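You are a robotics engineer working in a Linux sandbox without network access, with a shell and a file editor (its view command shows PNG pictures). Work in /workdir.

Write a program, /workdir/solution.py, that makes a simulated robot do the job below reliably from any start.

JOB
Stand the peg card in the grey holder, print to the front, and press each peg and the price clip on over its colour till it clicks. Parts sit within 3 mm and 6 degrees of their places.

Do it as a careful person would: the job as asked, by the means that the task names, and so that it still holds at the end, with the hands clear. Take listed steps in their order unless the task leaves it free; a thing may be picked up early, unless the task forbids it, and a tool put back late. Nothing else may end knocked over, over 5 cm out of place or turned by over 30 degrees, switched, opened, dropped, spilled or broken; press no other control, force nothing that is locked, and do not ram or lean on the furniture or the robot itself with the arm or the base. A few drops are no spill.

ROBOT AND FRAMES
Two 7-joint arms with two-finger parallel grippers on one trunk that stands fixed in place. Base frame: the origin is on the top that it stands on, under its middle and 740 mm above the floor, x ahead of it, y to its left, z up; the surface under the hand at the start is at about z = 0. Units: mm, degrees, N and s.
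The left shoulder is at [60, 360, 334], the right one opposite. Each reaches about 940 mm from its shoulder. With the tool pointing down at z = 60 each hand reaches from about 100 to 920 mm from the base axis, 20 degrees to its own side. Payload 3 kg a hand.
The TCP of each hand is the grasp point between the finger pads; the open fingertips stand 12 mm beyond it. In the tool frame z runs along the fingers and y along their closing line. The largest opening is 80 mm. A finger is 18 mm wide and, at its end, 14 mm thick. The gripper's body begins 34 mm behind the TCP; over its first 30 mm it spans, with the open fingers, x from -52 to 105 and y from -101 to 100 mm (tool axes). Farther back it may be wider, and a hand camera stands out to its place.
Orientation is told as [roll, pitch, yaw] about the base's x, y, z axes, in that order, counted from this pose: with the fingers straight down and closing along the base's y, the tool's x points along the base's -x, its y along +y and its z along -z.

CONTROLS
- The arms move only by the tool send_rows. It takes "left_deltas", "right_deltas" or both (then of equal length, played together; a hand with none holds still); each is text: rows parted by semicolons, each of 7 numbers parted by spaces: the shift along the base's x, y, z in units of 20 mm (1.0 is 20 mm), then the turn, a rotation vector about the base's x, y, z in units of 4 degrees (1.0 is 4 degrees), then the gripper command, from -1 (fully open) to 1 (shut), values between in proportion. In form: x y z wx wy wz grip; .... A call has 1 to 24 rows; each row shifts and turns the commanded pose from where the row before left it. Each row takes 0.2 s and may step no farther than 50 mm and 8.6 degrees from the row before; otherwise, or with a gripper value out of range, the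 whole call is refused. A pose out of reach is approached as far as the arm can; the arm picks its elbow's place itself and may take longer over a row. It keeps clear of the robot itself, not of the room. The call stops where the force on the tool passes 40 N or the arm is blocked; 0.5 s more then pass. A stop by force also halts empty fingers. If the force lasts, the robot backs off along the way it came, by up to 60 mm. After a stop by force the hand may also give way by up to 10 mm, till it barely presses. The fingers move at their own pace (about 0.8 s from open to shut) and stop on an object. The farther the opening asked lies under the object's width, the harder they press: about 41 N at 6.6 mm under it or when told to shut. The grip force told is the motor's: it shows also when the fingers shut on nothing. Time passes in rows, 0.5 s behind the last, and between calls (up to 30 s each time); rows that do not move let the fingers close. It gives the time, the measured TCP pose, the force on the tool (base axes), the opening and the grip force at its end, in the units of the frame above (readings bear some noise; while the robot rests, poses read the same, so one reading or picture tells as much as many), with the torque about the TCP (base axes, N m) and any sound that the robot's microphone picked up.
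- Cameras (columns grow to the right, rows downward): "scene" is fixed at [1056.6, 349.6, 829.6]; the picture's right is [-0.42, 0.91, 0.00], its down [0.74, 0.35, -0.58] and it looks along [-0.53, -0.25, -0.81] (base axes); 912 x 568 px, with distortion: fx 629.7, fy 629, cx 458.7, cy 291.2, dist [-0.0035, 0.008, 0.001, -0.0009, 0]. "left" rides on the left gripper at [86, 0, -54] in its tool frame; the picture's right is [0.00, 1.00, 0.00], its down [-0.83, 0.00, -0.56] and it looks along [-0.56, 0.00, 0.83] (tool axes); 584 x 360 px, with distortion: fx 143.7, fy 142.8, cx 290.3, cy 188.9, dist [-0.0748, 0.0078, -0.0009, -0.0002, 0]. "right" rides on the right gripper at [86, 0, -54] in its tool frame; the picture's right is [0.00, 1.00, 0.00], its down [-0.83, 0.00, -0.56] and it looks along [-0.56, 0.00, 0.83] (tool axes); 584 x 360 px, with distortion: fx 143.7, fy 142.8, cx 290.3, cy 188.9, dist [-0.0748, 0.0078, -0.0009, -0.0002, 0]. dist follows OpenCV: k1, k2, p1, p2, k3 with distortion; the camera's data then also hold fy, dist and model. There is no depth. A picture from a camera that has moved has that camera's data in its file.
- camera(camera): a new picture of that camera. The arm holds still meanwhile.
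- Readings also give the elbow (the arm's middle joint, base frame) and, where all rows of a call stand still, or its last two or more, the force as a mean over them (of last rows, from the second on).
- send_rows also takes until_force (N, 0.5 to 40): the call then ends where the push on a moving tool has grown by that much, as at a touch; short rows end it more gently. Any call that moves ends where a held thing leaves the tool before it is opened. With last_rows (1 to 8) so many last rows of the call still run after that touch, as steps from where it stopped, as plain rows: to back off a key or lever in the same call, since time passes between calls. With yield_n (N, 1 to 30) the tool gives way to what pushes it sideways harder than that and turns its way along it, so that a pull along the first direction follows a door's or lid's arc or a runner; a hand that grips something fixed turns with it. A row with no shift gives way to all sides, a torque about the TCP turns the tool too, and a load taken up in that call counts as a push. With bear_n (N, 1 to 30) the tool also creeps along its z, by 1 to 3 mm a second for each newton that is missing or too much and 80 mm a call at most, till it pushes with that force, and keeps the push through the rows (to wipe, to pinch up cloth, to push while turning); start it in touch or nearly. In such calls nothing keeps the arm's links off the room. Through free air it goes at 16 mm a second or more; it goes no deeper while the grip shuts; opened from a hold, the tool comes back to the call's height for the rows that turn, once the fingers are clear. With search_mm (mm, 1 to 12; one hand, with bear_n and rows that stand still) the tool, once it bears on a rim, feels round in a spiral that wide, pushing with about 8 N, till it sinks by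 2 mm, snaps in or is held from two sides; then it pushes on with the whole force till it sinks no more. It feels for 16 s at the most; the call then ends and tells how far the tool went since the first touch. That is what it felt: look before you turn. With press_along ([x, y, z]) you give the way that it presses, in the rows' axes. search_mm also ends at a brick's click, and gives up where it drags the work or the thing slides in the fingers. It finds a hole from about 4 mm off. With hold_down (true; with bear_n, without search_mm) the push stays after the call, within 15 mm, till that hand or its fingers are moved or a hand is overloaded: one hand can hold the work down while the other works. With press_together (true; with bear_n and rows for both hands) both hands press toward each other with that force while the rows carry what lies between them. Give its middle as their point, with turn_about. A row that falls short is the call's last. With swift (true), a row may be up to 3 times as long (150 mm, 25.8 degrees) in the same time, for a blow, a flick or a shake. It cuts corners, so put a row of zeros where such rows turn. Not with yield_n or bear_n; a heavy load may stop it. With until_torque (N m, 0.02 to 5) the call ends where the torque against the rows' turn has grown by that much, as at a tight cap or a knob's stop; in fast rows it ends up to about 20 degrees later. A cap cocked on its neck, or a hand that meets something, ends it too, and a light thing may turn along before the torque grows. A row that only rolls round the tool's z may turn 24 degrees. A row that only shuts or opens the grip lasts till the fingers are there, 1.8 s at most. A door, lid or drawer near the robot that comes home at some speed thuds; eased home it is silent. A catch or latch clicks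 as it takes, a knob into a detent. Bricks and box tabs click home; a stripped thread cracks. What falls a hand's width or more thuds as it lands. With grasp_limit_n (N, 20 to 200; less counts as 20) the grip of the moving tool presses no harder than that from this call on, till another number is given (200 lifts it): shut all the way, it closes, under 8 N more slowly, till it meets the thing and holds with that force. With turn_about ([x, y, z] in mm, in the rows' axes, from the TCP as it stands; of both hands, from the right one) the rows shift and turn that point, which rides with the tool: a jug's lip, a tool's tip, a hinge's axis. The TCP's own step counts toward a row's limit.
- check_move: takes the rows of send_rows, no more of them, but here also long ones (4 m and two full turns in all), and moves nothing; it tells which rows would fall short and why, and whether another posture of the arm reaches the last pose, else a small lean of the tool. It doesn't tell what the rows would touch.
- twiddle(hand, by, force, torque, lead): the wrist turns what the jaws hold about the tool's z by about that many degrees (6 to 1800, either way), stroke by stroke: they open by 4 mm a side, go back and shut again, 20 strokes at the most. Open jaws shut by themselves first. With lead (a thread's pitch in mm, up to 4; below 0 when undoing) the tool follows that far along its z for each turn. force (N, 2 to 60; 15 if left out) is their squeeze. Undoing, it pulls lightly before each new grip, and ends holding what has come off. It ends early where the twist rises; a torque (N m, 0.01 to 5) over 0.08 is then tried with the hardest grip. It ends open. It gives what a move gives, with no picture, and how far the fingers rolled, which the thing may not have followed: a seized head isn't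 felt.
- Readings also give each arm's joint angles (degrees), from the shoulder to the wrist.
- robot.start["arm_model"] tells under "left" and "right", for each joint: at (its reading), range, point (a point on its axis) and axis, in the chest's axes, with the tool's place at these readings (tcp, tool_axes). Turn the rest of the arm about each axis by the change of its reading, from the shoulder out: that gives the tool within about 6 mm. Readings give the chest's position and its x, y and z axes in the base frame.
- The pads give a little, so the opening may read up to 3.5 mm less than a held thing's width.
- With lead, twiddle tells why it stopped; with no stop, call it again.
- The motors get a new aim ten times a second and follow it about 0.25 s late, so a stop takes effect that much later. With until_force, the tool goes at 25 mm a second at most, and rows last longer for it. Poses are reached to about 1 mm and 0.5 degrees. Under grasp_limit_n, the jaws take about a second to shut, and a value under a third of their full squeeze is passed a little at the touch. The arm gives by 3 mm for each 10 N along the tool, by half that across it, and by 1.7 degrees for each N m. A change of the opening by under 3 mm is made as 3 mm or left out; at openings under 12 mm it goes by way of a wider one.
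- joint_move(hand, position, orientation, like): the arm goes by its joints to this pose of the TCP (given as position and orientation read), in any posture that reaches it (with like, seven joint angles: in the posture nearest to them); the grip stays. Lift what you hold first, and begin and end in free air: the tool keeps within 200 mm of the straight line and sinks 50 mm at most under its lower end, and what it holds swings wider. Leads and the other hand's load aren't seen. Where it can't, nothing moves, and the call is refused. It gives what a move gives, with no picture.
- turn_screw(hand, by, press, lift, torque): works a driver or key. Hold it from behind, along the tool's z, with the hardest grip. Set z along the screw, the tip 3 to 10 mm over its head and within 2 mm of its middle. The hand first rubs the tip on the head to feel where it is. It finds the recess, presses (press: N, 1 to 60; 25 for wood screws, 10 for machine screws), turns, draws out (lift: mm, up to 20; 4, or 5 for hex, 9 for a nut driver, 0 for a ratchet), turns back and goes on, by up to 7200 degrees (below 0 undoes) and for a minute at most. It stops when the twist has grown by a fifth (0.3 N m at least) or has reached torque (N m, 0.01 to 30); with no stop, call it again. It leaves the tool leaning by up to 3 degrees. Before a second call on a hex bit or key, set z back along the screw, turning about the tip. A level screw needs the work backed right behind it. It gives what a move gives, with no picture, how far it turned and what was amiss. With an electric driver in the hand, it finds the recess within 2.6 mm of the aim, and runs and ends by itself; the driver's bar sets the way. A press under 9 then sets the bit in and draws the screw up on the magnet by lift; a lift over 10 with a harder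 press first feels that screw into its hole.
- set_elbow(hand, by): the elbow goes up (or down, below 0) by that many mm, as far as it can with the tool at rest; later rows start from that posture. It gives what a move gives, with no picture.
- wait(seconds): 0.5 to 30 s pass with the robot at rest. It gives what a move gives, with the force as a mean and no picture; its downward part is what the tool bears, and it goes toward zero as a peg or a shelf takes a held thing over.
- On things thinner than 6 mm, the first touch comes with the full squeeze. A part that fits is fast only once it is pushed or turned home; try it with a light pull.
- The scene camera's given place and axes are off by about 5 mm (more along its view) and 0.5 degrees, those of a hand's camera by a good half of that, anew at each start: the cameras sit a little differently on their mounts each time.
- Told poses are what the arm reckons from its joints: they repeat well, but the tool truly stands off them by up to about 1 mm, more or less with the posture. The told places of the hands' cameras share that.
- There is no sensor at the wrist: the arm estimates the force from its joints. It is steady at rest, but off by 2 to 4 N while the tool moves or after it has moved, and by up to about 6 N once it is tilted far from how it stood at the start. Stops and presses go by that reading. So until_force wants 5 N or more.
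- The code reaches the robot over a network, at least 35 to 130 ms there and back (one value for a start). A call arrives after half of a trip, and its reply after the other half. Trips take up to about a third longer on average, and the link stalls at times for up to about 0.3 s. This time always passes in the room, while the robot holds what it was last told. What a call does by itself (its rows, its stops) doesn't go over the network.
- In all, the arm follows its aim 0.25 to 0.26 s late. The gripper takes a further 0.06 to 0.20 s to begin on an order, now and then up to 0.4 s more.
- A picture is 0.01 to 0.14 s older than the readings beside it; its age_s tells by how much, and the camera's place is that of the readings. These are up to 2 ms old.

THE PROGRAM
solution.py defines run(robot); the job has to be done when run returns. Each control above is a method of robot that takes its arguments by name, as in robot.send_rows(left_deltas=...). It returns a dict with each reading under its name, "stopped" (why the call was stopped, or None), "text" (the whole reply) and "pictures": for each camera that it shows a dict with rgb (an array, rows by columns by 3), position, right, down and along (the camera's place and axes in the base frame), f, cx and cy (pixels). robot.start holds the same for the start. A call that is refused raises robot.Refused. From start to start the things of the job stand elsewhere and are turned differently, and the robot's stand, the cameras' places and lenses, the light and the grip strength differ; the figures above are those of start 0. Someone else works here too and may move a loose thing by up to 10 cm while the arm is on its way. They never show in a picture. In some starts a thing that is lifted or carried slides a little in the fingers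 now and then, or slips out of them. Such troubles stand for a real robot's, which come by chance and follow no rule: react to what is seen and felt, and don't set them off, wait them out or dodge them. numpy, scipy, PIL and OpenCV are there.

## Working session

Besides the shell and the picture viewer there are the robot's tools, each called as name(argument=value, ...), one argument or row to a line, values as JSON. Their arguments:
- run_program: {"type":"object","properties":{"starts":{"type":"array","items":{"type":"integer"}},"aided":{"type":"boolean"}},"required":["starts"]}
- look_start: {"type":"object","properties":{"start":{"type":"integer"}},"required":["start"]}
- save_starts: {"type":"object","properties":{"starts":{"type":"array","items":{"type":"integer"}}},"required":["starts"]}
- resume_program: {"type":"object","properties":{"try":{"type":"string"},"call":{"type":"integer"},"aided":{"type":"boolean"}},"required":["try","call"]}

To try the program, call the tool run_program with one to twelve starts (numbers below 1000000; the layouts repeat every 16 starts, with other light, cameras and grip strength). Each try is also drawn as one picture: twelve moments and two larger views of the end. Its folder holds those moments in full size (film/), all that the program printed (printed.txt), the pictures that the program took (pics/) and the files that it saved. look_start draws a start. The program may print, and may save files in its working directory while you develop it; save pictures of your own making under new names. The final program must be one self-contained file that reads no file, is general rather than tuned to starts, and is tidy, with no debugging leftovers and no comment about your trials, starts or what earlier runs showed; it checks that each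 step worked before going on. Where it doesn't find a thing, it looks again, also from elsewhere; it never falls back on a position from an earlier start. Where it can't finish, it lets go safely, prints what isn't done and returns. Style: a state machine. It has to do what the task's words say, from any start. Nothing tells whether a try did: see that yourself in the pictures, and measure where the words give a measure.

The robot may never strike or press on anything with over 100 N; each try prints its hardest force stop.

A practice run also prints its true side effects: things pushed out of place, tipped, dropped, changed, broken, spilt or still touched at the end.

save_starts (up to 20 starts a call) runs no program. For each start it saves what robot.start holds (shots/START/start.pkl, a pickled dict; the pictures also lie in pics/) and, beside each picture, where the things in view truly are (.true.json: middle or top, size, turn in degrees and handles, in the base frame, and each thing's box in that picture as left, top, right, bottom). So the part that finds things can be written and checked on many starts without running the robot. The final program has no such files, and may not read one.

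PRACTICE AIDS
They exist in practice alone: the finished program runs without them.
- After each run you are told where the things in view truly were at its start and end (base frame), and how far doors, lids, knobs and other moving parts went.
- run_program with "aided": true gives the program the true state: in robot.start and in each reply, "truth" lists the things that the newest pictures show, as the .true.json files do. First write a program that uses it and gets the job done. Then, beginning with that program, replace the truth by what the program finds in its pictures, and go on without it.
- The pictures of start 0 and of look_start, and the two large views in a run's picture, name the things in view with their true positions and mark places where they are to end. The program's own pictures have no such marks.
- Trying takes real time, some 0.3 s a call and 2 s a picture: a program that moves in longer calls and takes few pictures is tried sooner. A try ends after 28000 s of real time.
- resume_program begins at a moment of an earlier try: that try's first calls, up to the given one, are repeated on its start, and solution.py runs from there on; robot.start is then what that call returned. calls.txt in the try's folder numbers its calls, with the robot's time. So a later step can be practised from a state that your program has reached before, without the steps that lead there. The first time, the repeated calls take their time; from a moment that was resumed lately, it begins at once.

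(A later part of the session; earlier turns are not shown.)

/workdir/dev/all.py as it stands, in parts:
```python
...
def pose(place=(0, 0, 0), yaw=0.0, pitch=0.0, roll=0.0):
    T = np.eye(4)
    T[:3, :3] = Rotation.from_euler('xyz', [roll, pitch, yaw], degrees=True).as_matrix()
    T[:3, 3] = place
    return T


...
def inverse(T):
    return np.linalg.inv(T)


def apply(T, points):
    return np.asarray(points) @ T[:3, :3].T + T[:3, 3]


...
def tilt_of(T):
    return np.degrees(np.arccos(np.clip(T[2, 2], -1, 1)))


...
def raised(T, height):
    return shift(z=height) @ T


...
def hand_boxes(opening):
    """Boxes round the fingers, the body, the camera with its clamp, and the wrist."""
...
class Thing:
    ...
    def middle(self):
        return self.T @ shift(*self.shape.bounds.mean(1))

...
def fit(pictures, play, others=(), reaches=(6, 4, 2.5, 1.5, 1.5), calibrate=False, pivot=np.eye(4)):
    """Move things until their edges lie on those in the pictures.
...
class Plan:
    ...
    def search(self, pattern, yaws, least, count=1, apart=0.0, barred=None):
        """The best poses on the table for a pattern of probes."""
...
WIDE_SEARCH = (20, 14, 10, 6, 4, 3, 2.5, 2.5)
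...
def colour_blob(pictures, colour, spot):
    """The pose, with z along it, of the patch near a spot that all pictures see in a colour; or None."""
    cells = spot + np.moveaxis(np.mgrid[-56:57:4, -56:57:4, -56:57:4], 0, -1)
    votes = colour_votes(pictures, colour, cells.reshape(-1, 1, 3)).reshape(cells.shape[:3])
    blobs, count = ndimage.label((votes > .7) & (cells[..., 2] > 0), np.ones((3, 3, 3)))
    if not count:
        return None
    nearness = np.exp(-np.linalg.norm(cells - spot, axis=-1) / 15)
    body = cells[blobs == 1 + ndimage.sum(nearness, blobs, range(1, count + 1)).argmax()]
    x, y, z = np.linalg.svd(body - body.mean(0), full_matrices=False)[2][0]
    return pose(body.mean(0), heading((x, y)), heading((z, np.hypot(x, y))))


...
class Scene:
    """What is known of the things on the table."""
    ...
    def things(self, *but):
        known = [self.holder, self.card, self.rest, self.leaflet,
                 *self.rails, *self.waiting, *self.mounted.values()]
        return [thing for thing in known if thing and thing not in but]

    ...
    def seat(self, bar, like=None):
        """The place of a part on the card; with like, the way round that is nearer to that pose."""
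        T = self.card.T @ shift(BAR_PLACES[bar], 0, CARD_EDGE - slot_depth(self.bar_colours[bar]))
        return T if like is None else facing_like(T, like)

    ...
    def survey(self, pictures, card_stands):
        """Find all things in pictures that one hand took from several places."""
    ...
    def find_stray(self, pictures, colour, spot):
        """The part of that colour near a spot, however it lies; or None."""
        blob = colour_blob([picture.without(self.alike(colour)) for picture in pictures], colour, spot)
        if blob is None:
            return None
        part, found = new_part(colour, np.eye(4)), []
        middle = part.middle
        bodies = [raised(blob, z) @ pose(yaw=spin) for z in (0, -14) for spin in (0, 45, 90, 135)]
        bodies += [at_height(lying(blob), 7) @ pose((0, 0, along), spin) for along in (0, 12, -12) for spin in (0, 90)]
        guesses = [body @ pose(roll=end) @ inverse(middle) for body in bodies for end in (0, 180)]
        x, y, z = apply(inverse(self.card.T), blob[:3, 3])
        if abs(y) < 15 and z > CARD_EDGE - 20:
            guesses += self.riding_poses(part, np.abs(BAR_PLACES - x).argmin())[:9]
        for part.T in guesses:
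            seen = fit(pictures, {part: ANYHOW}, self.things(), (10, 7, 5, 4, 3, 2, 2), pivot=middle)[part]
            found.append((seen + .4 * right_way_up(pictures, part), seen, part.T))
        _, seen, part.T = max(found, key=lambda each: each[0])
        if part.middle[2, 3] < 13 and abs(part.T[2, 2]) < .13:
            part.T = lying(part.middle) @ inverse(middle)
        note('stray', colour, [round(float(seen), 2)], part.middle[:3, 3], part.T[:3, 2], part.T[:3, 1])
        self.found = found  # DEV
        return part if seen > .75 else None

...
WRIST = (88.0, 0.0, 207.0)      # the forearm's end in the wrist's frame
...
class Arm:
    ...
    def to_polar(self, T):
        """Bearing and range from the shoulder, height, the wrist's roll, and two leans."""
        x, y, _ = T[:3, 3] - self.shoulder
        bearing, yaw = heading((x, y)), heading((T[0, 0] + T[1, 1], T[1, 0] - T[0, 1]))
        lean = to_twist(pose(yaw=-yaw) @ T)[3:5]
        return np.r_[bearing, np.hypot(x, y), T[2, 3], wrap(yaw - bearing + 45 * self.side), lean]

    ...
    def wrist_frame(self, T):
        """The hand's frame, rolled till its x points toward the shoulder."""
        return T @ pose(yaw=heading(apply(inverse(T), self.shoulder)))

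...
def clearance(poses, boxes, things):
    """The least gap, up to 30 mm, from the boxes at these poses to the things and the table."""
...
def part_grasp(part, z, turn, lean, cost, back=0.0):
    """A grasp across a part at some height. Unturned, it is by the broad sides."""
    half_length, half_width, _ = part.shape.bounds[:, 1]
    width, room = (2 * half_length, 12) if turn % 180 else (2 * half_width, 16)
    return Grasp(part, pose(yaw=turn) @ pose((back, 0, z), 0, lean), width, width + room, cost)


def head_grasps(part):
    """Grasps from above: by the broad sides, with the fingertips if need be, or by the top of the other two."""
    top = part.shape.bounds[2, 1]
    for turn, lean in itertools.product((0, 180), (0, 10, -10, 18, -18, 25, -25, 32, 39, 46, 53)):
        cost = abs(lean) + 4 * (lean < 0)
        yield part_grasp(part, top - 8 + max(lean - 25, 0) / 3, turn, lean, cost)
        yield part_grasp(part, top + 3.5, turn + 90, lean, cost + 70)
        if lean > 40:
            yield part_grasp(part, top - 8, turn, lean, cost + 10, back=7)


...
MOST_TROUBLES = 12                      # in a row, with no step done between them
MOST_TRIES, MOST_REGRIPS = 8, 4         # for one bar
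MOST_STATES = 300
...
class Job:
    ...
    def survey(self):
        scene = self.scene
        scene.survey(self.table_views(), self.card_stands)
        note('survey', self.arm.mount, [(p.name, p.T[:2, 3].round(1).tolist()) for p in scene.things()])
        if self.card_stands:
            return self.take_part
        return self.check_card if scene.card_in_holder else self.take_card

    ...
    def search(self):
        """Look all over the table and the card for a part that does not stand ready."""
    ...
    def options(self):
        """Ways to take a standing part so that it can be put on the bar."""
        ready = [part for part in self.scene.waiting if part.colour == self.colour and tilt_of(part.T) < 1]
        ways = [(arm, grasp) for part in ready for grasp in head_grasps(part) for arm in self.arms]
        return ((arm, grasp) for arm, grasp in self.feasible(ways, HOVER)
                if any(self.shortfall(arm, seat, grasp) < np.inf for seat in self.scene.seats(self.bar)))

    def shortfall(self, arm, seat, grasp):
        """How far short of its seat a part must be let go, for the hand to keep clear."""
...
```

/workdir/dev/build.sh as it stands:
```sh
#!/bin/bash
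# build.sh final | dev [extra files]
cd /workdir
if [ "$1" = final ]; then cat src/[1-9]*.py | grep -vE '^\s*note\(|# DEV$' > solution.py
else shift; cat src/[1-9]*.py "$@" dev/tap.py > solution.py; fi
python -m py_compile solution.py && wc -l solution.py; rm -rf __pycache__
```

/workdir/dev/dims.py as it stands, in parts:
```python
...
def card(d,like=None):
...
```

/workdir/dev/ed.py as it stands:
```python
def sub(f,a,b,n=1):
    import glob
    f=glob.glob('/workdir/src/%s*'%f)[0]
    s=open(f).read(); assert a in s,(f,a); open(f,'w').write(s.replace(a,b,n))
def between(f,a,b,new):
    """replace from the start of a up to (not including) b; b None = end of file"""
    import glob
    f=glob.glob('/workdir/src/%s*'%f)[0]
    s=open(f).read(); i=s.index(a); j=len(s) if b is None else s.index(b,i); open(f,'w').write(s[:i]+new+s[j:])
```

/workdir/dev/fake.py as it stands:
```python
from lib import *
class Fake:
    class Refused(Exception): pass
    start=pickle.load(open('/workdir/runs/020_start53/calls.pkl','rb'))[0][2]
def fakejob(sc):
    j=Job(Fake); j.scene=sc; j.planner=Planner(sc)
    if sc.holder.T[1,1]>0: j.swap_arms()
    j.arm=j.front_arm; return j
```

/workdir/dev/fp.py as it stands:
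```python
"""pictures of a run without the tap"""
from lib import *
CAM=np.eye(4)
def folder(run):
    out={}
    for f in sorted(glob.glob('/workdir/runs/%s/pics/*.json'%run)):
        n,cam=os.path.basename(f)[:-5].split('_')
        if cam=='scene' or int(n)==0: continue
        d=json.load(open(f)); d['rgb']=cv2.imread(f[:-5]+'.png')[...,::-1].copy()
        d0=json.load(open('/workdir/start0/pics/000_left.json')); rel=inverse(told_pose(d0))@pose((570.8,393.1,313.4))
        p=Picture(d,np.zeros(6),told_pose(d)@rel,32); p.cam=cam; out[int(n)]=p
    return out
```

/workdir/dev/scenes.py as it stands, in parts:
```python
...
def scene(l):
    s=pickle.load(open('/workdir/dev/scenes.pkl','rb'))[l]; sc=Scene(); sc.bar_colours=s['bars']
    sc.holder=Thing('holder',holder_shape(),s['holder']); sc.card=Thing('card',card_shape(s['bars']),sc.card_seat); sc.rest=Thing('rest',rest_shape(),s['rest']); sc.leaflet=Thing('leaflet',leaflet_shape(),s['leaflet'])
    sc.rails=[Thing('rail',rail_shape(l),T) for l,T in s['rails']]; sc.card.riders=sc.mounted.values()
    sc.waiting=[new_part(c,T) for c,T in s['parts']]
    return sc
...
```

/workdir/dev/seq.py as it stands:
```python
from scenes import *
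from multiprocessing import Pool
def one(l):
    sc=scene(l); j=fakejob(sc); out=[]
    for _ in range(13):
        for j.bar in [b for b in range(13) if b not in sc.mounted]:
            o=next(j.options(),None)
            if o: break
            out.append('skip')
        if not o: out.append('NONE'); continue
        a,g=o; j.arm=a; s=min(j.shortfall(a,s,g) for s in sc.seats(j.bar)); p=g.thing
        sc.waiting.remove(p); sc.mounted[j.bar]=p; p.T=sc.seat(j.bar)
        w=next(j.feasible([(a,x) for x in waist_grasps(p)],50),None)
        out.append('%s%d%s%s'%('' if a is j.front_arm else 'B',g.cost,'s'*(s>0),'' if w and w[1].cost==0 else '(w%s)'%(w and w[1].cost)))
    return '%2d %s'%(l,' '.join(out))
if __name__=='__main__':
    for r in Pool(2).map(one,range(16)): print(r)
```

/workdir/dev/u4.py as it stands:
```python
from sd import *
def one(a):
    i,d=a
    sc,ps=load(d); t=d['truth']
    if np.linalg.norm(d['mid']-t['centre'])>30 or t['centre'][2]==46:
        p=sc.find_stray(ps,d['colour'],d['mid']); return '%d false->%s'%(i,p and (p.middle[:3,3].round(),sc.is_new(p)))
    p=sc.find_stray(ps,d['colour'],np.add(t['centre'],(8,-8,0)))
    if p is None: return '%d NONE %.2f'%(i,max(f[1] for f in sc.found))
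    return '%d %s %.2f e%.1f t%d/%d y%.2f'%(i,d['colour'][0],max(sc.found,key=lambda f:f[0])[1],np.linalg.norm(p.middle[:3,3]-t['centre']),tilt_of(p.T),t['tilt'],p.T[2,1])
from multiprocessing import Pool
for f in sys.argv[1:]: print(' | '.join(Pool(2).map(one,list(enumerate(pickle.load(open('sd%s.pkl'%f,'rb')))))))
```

View /workdir/dev/c1.png

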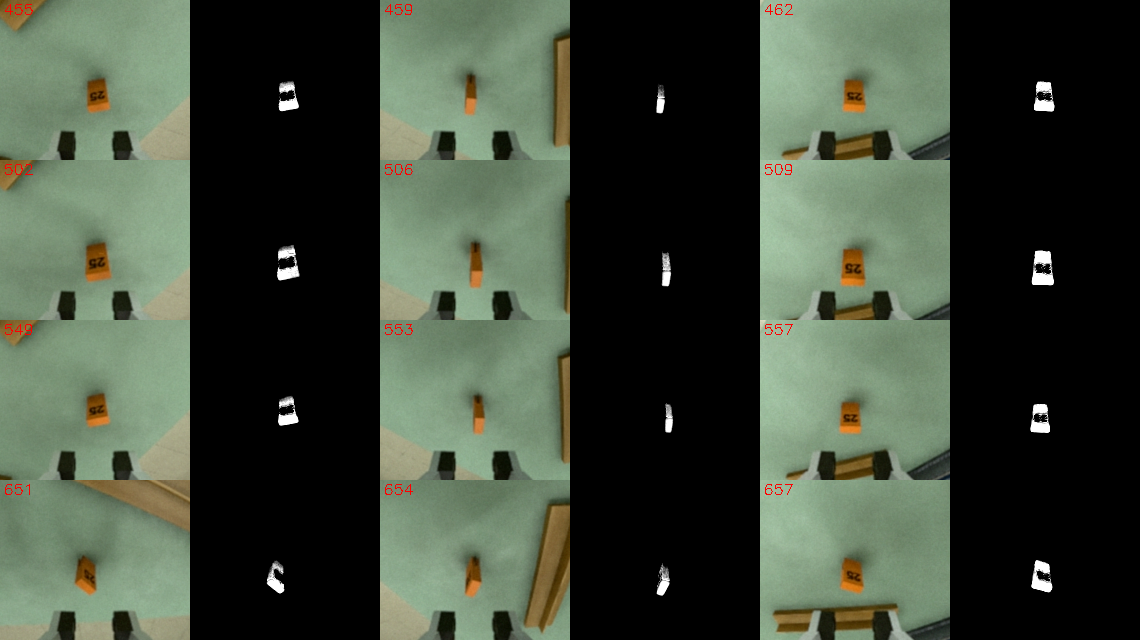

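```bash
cd /workdir/dev && cat > u9.py <<'E'
from fp import *
P=folder('030_start6401'); ks=list(P)
ps=[P[k] for k in ks[4:8]]; m=np.zeros(6)
for p in P.values(): p.mount=m
for p in ps: p.opening=80
P[ks[2]].opening,P[ks[3]].opening=30,80
fit([P[ks[2]],P[ks[3]]],{},(),WIDE_SEARCH,calibrate=True)
sc=Scene(); sc.survey(ps,False); print(m,len(sc.waiting)); sc.card.T=sc.card_seat; sc.waiting=[]
for ns,spot in (((455,459,462),(579,-281,26)),((502,506,509),(576,-281,8)),((549,553,557),(573,-281,30)),((651,654,657),(631,-280,26)),((608,611,614),(490,-127,8)),((629,632,636),(456,-275,10))):
    t=time.time(); p=sc.find_stray([P[n] for n in ns],'orange',np.array(spot,float)); b=colour_blob([P[n] for n in ns],'orange',np.array(spot,float))
    print(ns,b[:3,3],b[:3,2],p and (p.middle[:3,3].round(1),round(tilt_of(p.T))),np.sort([f[1] for f in sc.found])[::-1][:12],round(time.time()-t,1))
E
python u9.py; python - <<'E'
from ed import *
between('45','    blobs, count = ndimage.label(','    x, y, z = np.linalg.svd','''    coloured = (votes > .7) & (cells[..., 2] > 0)
    blobs, count = ndimage.label(ndimage.binary_dilation(coloured, iterations=2))
    if not count:
        return None
    nearness = coloured * np.exp(-np.linalg.norm(cells - spot, axis=-1) / 15)
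    body = cells[coloured & (blobs == 1 + ndimage.sum(nearness, blobs, range(1, count + 1)).argmax())]
''')
sub('45','''        x, y, z = apply(inverse(self.card.T), blob[:3, 3])
''','''        guesses += [pose((*blob[:2, 3], 0), yaw) for yaw in range(0, 180, 30)]
        x, y, z = apply(inverse(self.card.T), blob[:3, 3])
''')
E
python u9.py; OMP_NUM_THREADS=1 OPENBLAS_NUM_THREADS=1 timeout 500 python u4.py 027 020 | tr '|' '\n' > u4.txt; grep -vE " (0\.9|1\.0)[0-9] e[01]\.|false->None" u4.txt| tr '\n' '|'; echo; python - <<'E'
import re
for l in open('/workdir/dev/u4.txt'):
    m=re.search(r't(\d+)/(\d+)',l)
    if m and abs(int(m[1])-int(m[2]))>4: print(l.strip())
E
cd ..; dev/build.sh dev
```

```text
[-3.9  -0.41 -0.19 -0.31  0.13 -0.06] 13
(455, 459, 462) [ 579.45 -280.36   46.64] [ 0.61 -0.69 -0.39] None [0.54 0.52 0.51 0.47 0.47 0.45 0.43 0.43 0.42 0.41 0.4  0.39] 2.5
(502, 506, 509) [ 580.97 -281.55   13.38] [ 0.42 -0.53 -0.73] None [0.47 0.43 0.43 0.41 0.4  0.38 0.37 0.34 0.34 0.34 0.34 0.33] 2.5
(549, 553, 557) [ 578.77 -280.07   46.65] [ 0.59 -0.76 -0.28] None [0.45 0.44 0.43 0.41 0.41 0.4  0.4  0.4  0.39 0.39 0.38 0.38] 2.2
(651, 654, 657) [ 631.   -280.23   46.31] [ 0.64 -0.76 -0.08] None [0.43 0.39 0.38 0.37 0.36 0.34 0.32 0.32 0.31 0.31 0.31 0.3 ] 1.9
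(608, 611, 614) [ 501.04 -124.41   18.67] [ 0.94  0.31 -0.09] (array([ 489.9, -128.3,   12.7]), 90) [0.99 0.98 0.98 0.98 0.98 0.88 0.82 0.75 0.74 0.59 0.59 0.59] 1.8
(629, 632, 636) [ 462.54 -274.62   17.73] [0.96 0.21 0.15] (array([ 455.9, -275. ,   12.6]), 90) [0.98 0.98 0.98 0.98 0.86 0.86 0.86 0.86 0.63 0.6  0.58 0.58] 1.9
[-3.9  -0.41 -0.19 -0.31  0.13 -0.06] 13
(455, 459, 462) [ 579.85 -280.77   41.77] [ 0.13 -0.13 -0.98] (array([ 579.1, -279.9,   26.2]), 0) [0.99 0.99 0.99 0.99 0.99 0.99 0.99 0.97 0.96 0.93 0.93 0.92] 2.9
(502, 506, 509) [ 580.06 -280.76   32.65] [ 0.06 -0.06 -1.  ] (array([ 579. , -279.8,   26.4]), 0) [1.   0.99 0.99 0.99 0.99 0.99 0.99 0.94 0.92 0.92 0.92 0.92] 2.6
(549, 553, 557) [ 579.53 -280.73   36.8 ] [ 0.08 -0.08 -0.99] (array([ 578.8, -279.9,   26.3]), 0) [1.   1.   1.   1.   1.   1.   0.99 0.94 0.94 0.93 0.93 0.92] 2.2
(651, 654, 657) [ 631.27 -280.27   42.47] [ 0.07 -0.04 -1.  ] (array([ 630.8, -280.3,   26. ]), 0) [0.99 0.98 0.98 0.98 0.98 0.98 0.98 0.89 0.89 0.89 0.89 0.72] 2.2
(608, 611, 614) [ 500.57 -124.81   18.79] [ 0.95  0.31 -0.03] (array([ 489.9, -128.3,   12.7]), 90) [0.99 0.99 0.99 0.98 0.98 0.98 0.82 0.74 0.73 0.6  0.6  0.6 ] 2.2
(629, 632, 636) [ 461.97 -274.59   18.1 ] [0.95 0.21 0.22] (array([ 455.9, -275. ,   12.6]), 90) [0.98 0.98 0.98 0.98 0.86 0.86 0.86 0.86 0.63 0.6  0.58 0.58] 2.2
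0 false->(array([ 361., -145.,   46.]), True) | 11 false->(array([ 404., -306.,   14.]), True) | 21 false->(array([714., 212.,  47.]), True) | 29 b 0.86 e1.9 t25/29 y0.36 | 46 b 0.94 e3.2 t90/90 y0.00 | 55 g 0.88 e1.9 t90/90 y0.00 | 56 g 0.87 e1.3 t90/90 y0.00 |
1866 solution.py
```

run_program(
  starts=[6401],
  aided=true,
)

```text
start 6401: the program ran to its end; ended at 501 s after 430 calls; force stops 0; side effects: none; picture: runs/031_start6401/film.png
truly, at the start (base frame, mm): peg card middle [526.0, 59.0, 65.0], turned 5.0 degrees; red peg middle [288.0, -172.0, 46.0], turned 5.0 degrees; yellow peg middle [109.0, -187.0, 46.0], turned 5.0 degrees; green peg middle [732.0, -201.0, 46.0], turned -26.0 degrees; blue peg middle [667.0, -169.0, 46.0], turned -26.0 degrees; red peg middle [764.0, -217.0, 46.0], turned -26.0 degrees; yellow peg middle [216.0, -178.0, 46.0], turned 5.0 degrees; green peg middle [145.0, -184.0, 46.0], turned 5.0 degrees; blue peg middle [635.0, -153.0, 46.0], turned -26.0 degrees; red peg middle [700.0, -185.0, 46.0], turned -26.0 degrees; yellow peg middle [181.0, -181.0, 46.0], turned 5.0 degrees; green peg middle [796.0, -233.0, 46.0], turned -26.0 degrees; blue peg middle [252.0, -175.0, 46.0], turned 5.0 degrees; price clip middle [826.0, 38.0, 38.0], turned 4.0 degrees; leaflet middle [575.0, 235.0, 133.0], turned -7.0 degrees; card rest middle [526.0, 59.0, 14.0], turned 5.0 degrees
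truly, at the end (base frame, mm): peg card middle [500.0, -50.0, 63.0], turned 0.0 degrees; red peg middle [367.0, -50.0, 109.0], turned 1.0 degrees; yellow peg middle [554.0, -50.0, 110.0], turned 0.0 degrees; green peg middle [408.0, -50.0, 109.0], turned 0.0 degrees; blue peg middle [429.0, -50.0, 109.0], turned 0.0 degrees; red peg middle [450.0, -50.0, 109.0], turned 0.0 degrees; yellow peg middle [387.0, -50.0, 109.0], turned 0.0 degrees; green peg middle [576.0, -50.0, 109.0], turned 1.0 degrees; blue peg middle [597.0, -50.0, 109.0], turned 0.0 degrees; red peg middle [534.0, -50.0, 109.0], turned 0.0 degrees; yellow peg middle [471.0, -50.0, 109.0], turned 0.0 degrees; green peg middle [492.0, -50.0, 109.0], turned 0.0 degrees; blue peg middle [513.0, -50.0, 109.0], turned 0.0 degrees; price clip middle [628.0, -50.0, 117.0], turned 0.0 degrees; leaflet middle [575.0, 235.0, 133.0], turned -7.0 degrees
```

```bash
cd /workdir && n=$(grep -n "^hover price" runs/031_start6401/notes.txt | cut -d: -f1); sed -n "$((n-12)),$((n+12))p" runs/031_start6401/notes.txt | sed "s/, / /g;s/  */ /g" | cut -c1-190; grep -n "" runs/030_start6401/calls.txt | awk '$2>435 && $2<500' | cut -d: -f2 | awk '{printf "%s:%s:%s ", $1,$2,substr($4,1,5)}'
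```

```text
press snap -0.5 16
 #387 t443 r [597.0 -50.4 134.2] [0.2 10.3 0.4] F [-0.2 -0.5 4.6] w 15.9 43.5 
 #388 t444 r [597.0 -50.5 134.0] [0.3 10.3 0.4] F [-0.1 0.1 0.7] w 32.7 0.1 
 #389 t446 r [596.7 -50.2 183.7] [0.3 10.3 0.4] F [-0.2 0.4 0.1] w 32.7 0.2 
STATE take_part 11
 #390 check every row is in reach
 #391 t449 r [479.6 -198.9 420.1] [-0.3 0.0 6.0] F [1.3 -0.4 -0.4] w 32.7 0.1 
 #392 t451 r [440.3 -360.5 720.1] [-0.1 -0.2 -0.1] F [1.1 0.3 0.1] w 32.7 0.1 {'hand': 'right' 'position': [440.1 -360.0 720.0] 'orientation': [0.0 0.0 0.0] 'like': [-0.0 -10 0 72 0 118 0]} 
 #393 check every row is in reach
 #394 t457 l [804.8 74.9 240.0] [-0.1 16.4 -160.4] F [-1.1 -1.6 1.1] w 26.7 0.2 
 #395 t459 l [826.9 38.7 87.9] [0.1 17.9 -174.2] F [-0.5 0.0 1.3] w 26.7 0.2 
 #396 camera left
hover price clip 0.88 [-1.16 -0.06 0. -0. -0. -1.39] [ 0. 0. 43.6 -28.16 0. 177.78]
 #397 t460 l [826.4 38.5 80.0] [-0.2 18.1 -175.7] F [-0.5 -0.9 2.4] w 26.7 0.1 
 #398 t462 l [826.3 38.2 55.4] [-0.2 18.1 -175.7] F [0.0 0.0 1.6] w 26.7 0.0 {'until_force': 9} 
 #399 t463 l [826.4 38.2 55.6] [-0.2 18.1 -175.7] F [0.1 0.2 1.8] w 10.5 43.1 
 #400 t464 l [825.8 38.6 86.5] [-0.2 18.0 -175.7] F [-1.5 0.0 0.4] w 10.5 43.0 
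STATE slide_on 12
 #401 check every row is in reach
 #402 t467 l [628.1 -51.0 182.1] [0.3 18.1 -179.8] F [-0.5 0.7 2.4] w 10.5 42.4 
 #403 camera left
inhand 1.0 [-0.01 0.01 1.67 -0.09 3.73 -0.08] 0.0
lean 1.0 [-0.33 0.05 -0. -0.27 0. 0.05]
 #404 t468 l [629.6 -48.7 169.1] [0.4 18.0 -179.8] F [-0.3 -0.8 3.2] w 10.5 42.8 
 #405 t469 l [627.9 -49.4 169.8] [0.0 17.6 -179.9] F [0.4 -0.2 1.4] w 10.5 43.2 
380:435.2:send_ 381:436.1:send_ 382:437.1:send_ 383:438.0:send_ 384:439.0:send_ 385:439.9:send_ 386:440.8:send_ 387:441.8:send_ 388:442.5:send_ 389:443.4:send_ 390:444.4:send_ 391:445.7:send_ 392:446.1:check 393:449.1:send_ 394:451.3:joint 395:451.4:check 396:457.0:send_ 397:458.1:send_ 398:459.0:send_ 399:460.6:send_ 400:461.7:send_ 401:463.3:send_ 402:463.9:check 403:468.2:send_ 404:471.0:send_ 405:472.1:send_ 406:473.2:send_ 407:473.4:check 408:478.7:send_ 409:483.9:send_ 410:483.9:camer 411:484.0:check 412:489.4:send_ 413:492.3:send_ 414:492.4:camer 415:492.4:check 416:496.0:send_ 417:496.0:camer 418:499.9:send_ 
```

```bash
cd /workdir/dev && cat > t9.py <<'E'
from scenes import *
sc=scene(1); j=fakejob(sc)
for j.bar in range(12):
    a,g=next(j.options()); j.arm=a; p=g.thing; sc.waiting.remove(p); sc.mounted[j.bar]=p; p.T=sc.seat(j.bar)
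j.bar=12; p=j.spare_part
for a in j.arms:
  for turn in (0,180,90,270):
    for lean in (-25,-18,-10,0,10,14,18,21,25,32):
        g=part_grasp(p,43.6 if turn%180==0 else 55.1,turn,lean,0)
        st=np.linalg.norm(apply(a.wrist_frame(g.hand),WRIST)-a.shoulder)
        gap=j.planner.gap(a,[raised(g.hand,32),g.hand],g.opening,[p]); s=sc.seat(12)
        if st<715: print(a.name,turn,lean,'stretch',round(st),'roll',round(a.to_polar(g.hand)[3]),round(a.to_polar(s@g.T)[3]),'gap',round(gap,1),j.shortfall(a,s,g),round(clearance([raised(s@g.T,-3)],hand_boxes(g.opening),sc.things(p)),1))
E
python t9.py
```

```text
left 0 -25 stretch 684 roll 72 81 gap 0.0 11 0.0
left 0 -18 stretch 698 roll 72 81 gap 2.9 0 5.0
left 180 14 stretch 708 roll -108 -99 gap 6.8 0 12.7
left 180 18 stretch 698 roll -108 -99 gap 2.9 0 12.2
left 180 21 stretch 692 roll -108 -99 gap 0.0 0 10.2
left 180 25 stretch 684 roll -108 -99 gap 0.0 0 7.0
left 180 32 stretch 672 roll -108 -99 gap 0.0 11 0.2
left 90 25 stretch 714 roll 162 171 gap 0.0 inf 0.0
left 90 32 stretch 708 roll 162 171 gap 0.0 inf 0.0
left 270 -25 stretch 714 roll -18 -9 gap 0.0 inf 0.0
right 0 -25 stretch 715 roll -68 -74 gap 14.8 11 0.0
right 180 25 stretch 715 roll 112 106 gap 14.8 0 7.0
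right 180 32 stretch 703 roll 112 106 gap 1.3 inf 0.2
```

```bash
cd /workdir/dev && python - <<'E'
from ed import *
sub('60',"(0, 10, -10, 18, -18, 25, -25, 32, 39, 46, 53)","(-25, -18, -10, 0, 10, 15, 18, 25, 32, 39, 46, 53)")
sub('70',"MOST_TRIES, MOST_REGRIPS = 8, 4         #","MOST_TRIES, MOST_REGRIPS = 12, 4        #")
E
OMP_NUM_THREADS=1 timeout 280 python seq.py > seq_b.txt; diff seq_a.txt seq_b.txt | grep "^>" | cut -c1-200; cd ..; dev/build.sh dev
```

```text
>  1 0 18 0 0 0 25 0 10 0 B0 B0 10 B15
>  3 0 0 0 56 10 B32 B0 70s 10 70s 10 70s 15
>  4 0 15 0 0 0 B0 B0 B0 B0 B0 10 0 0
>  5 0 0 0 0 0 15 0 0 0 32 25 0 0
>  7 0 15 0 0 0 10 0 0 0 B0 B0 B0 0
>  8 0 25 0 15 10 B0 B0 B70s 46 32 0 70s 15
> 10 0 0 0 0 10 10 15 0 70s 25 18 B10 B0
> 12 0 15 0 0 0 32 0 0 70s B10 B0 B53 B0
> 15 0 0 0 0 0 25 0 0 0 10 15 0 15
1866 solution.py
```

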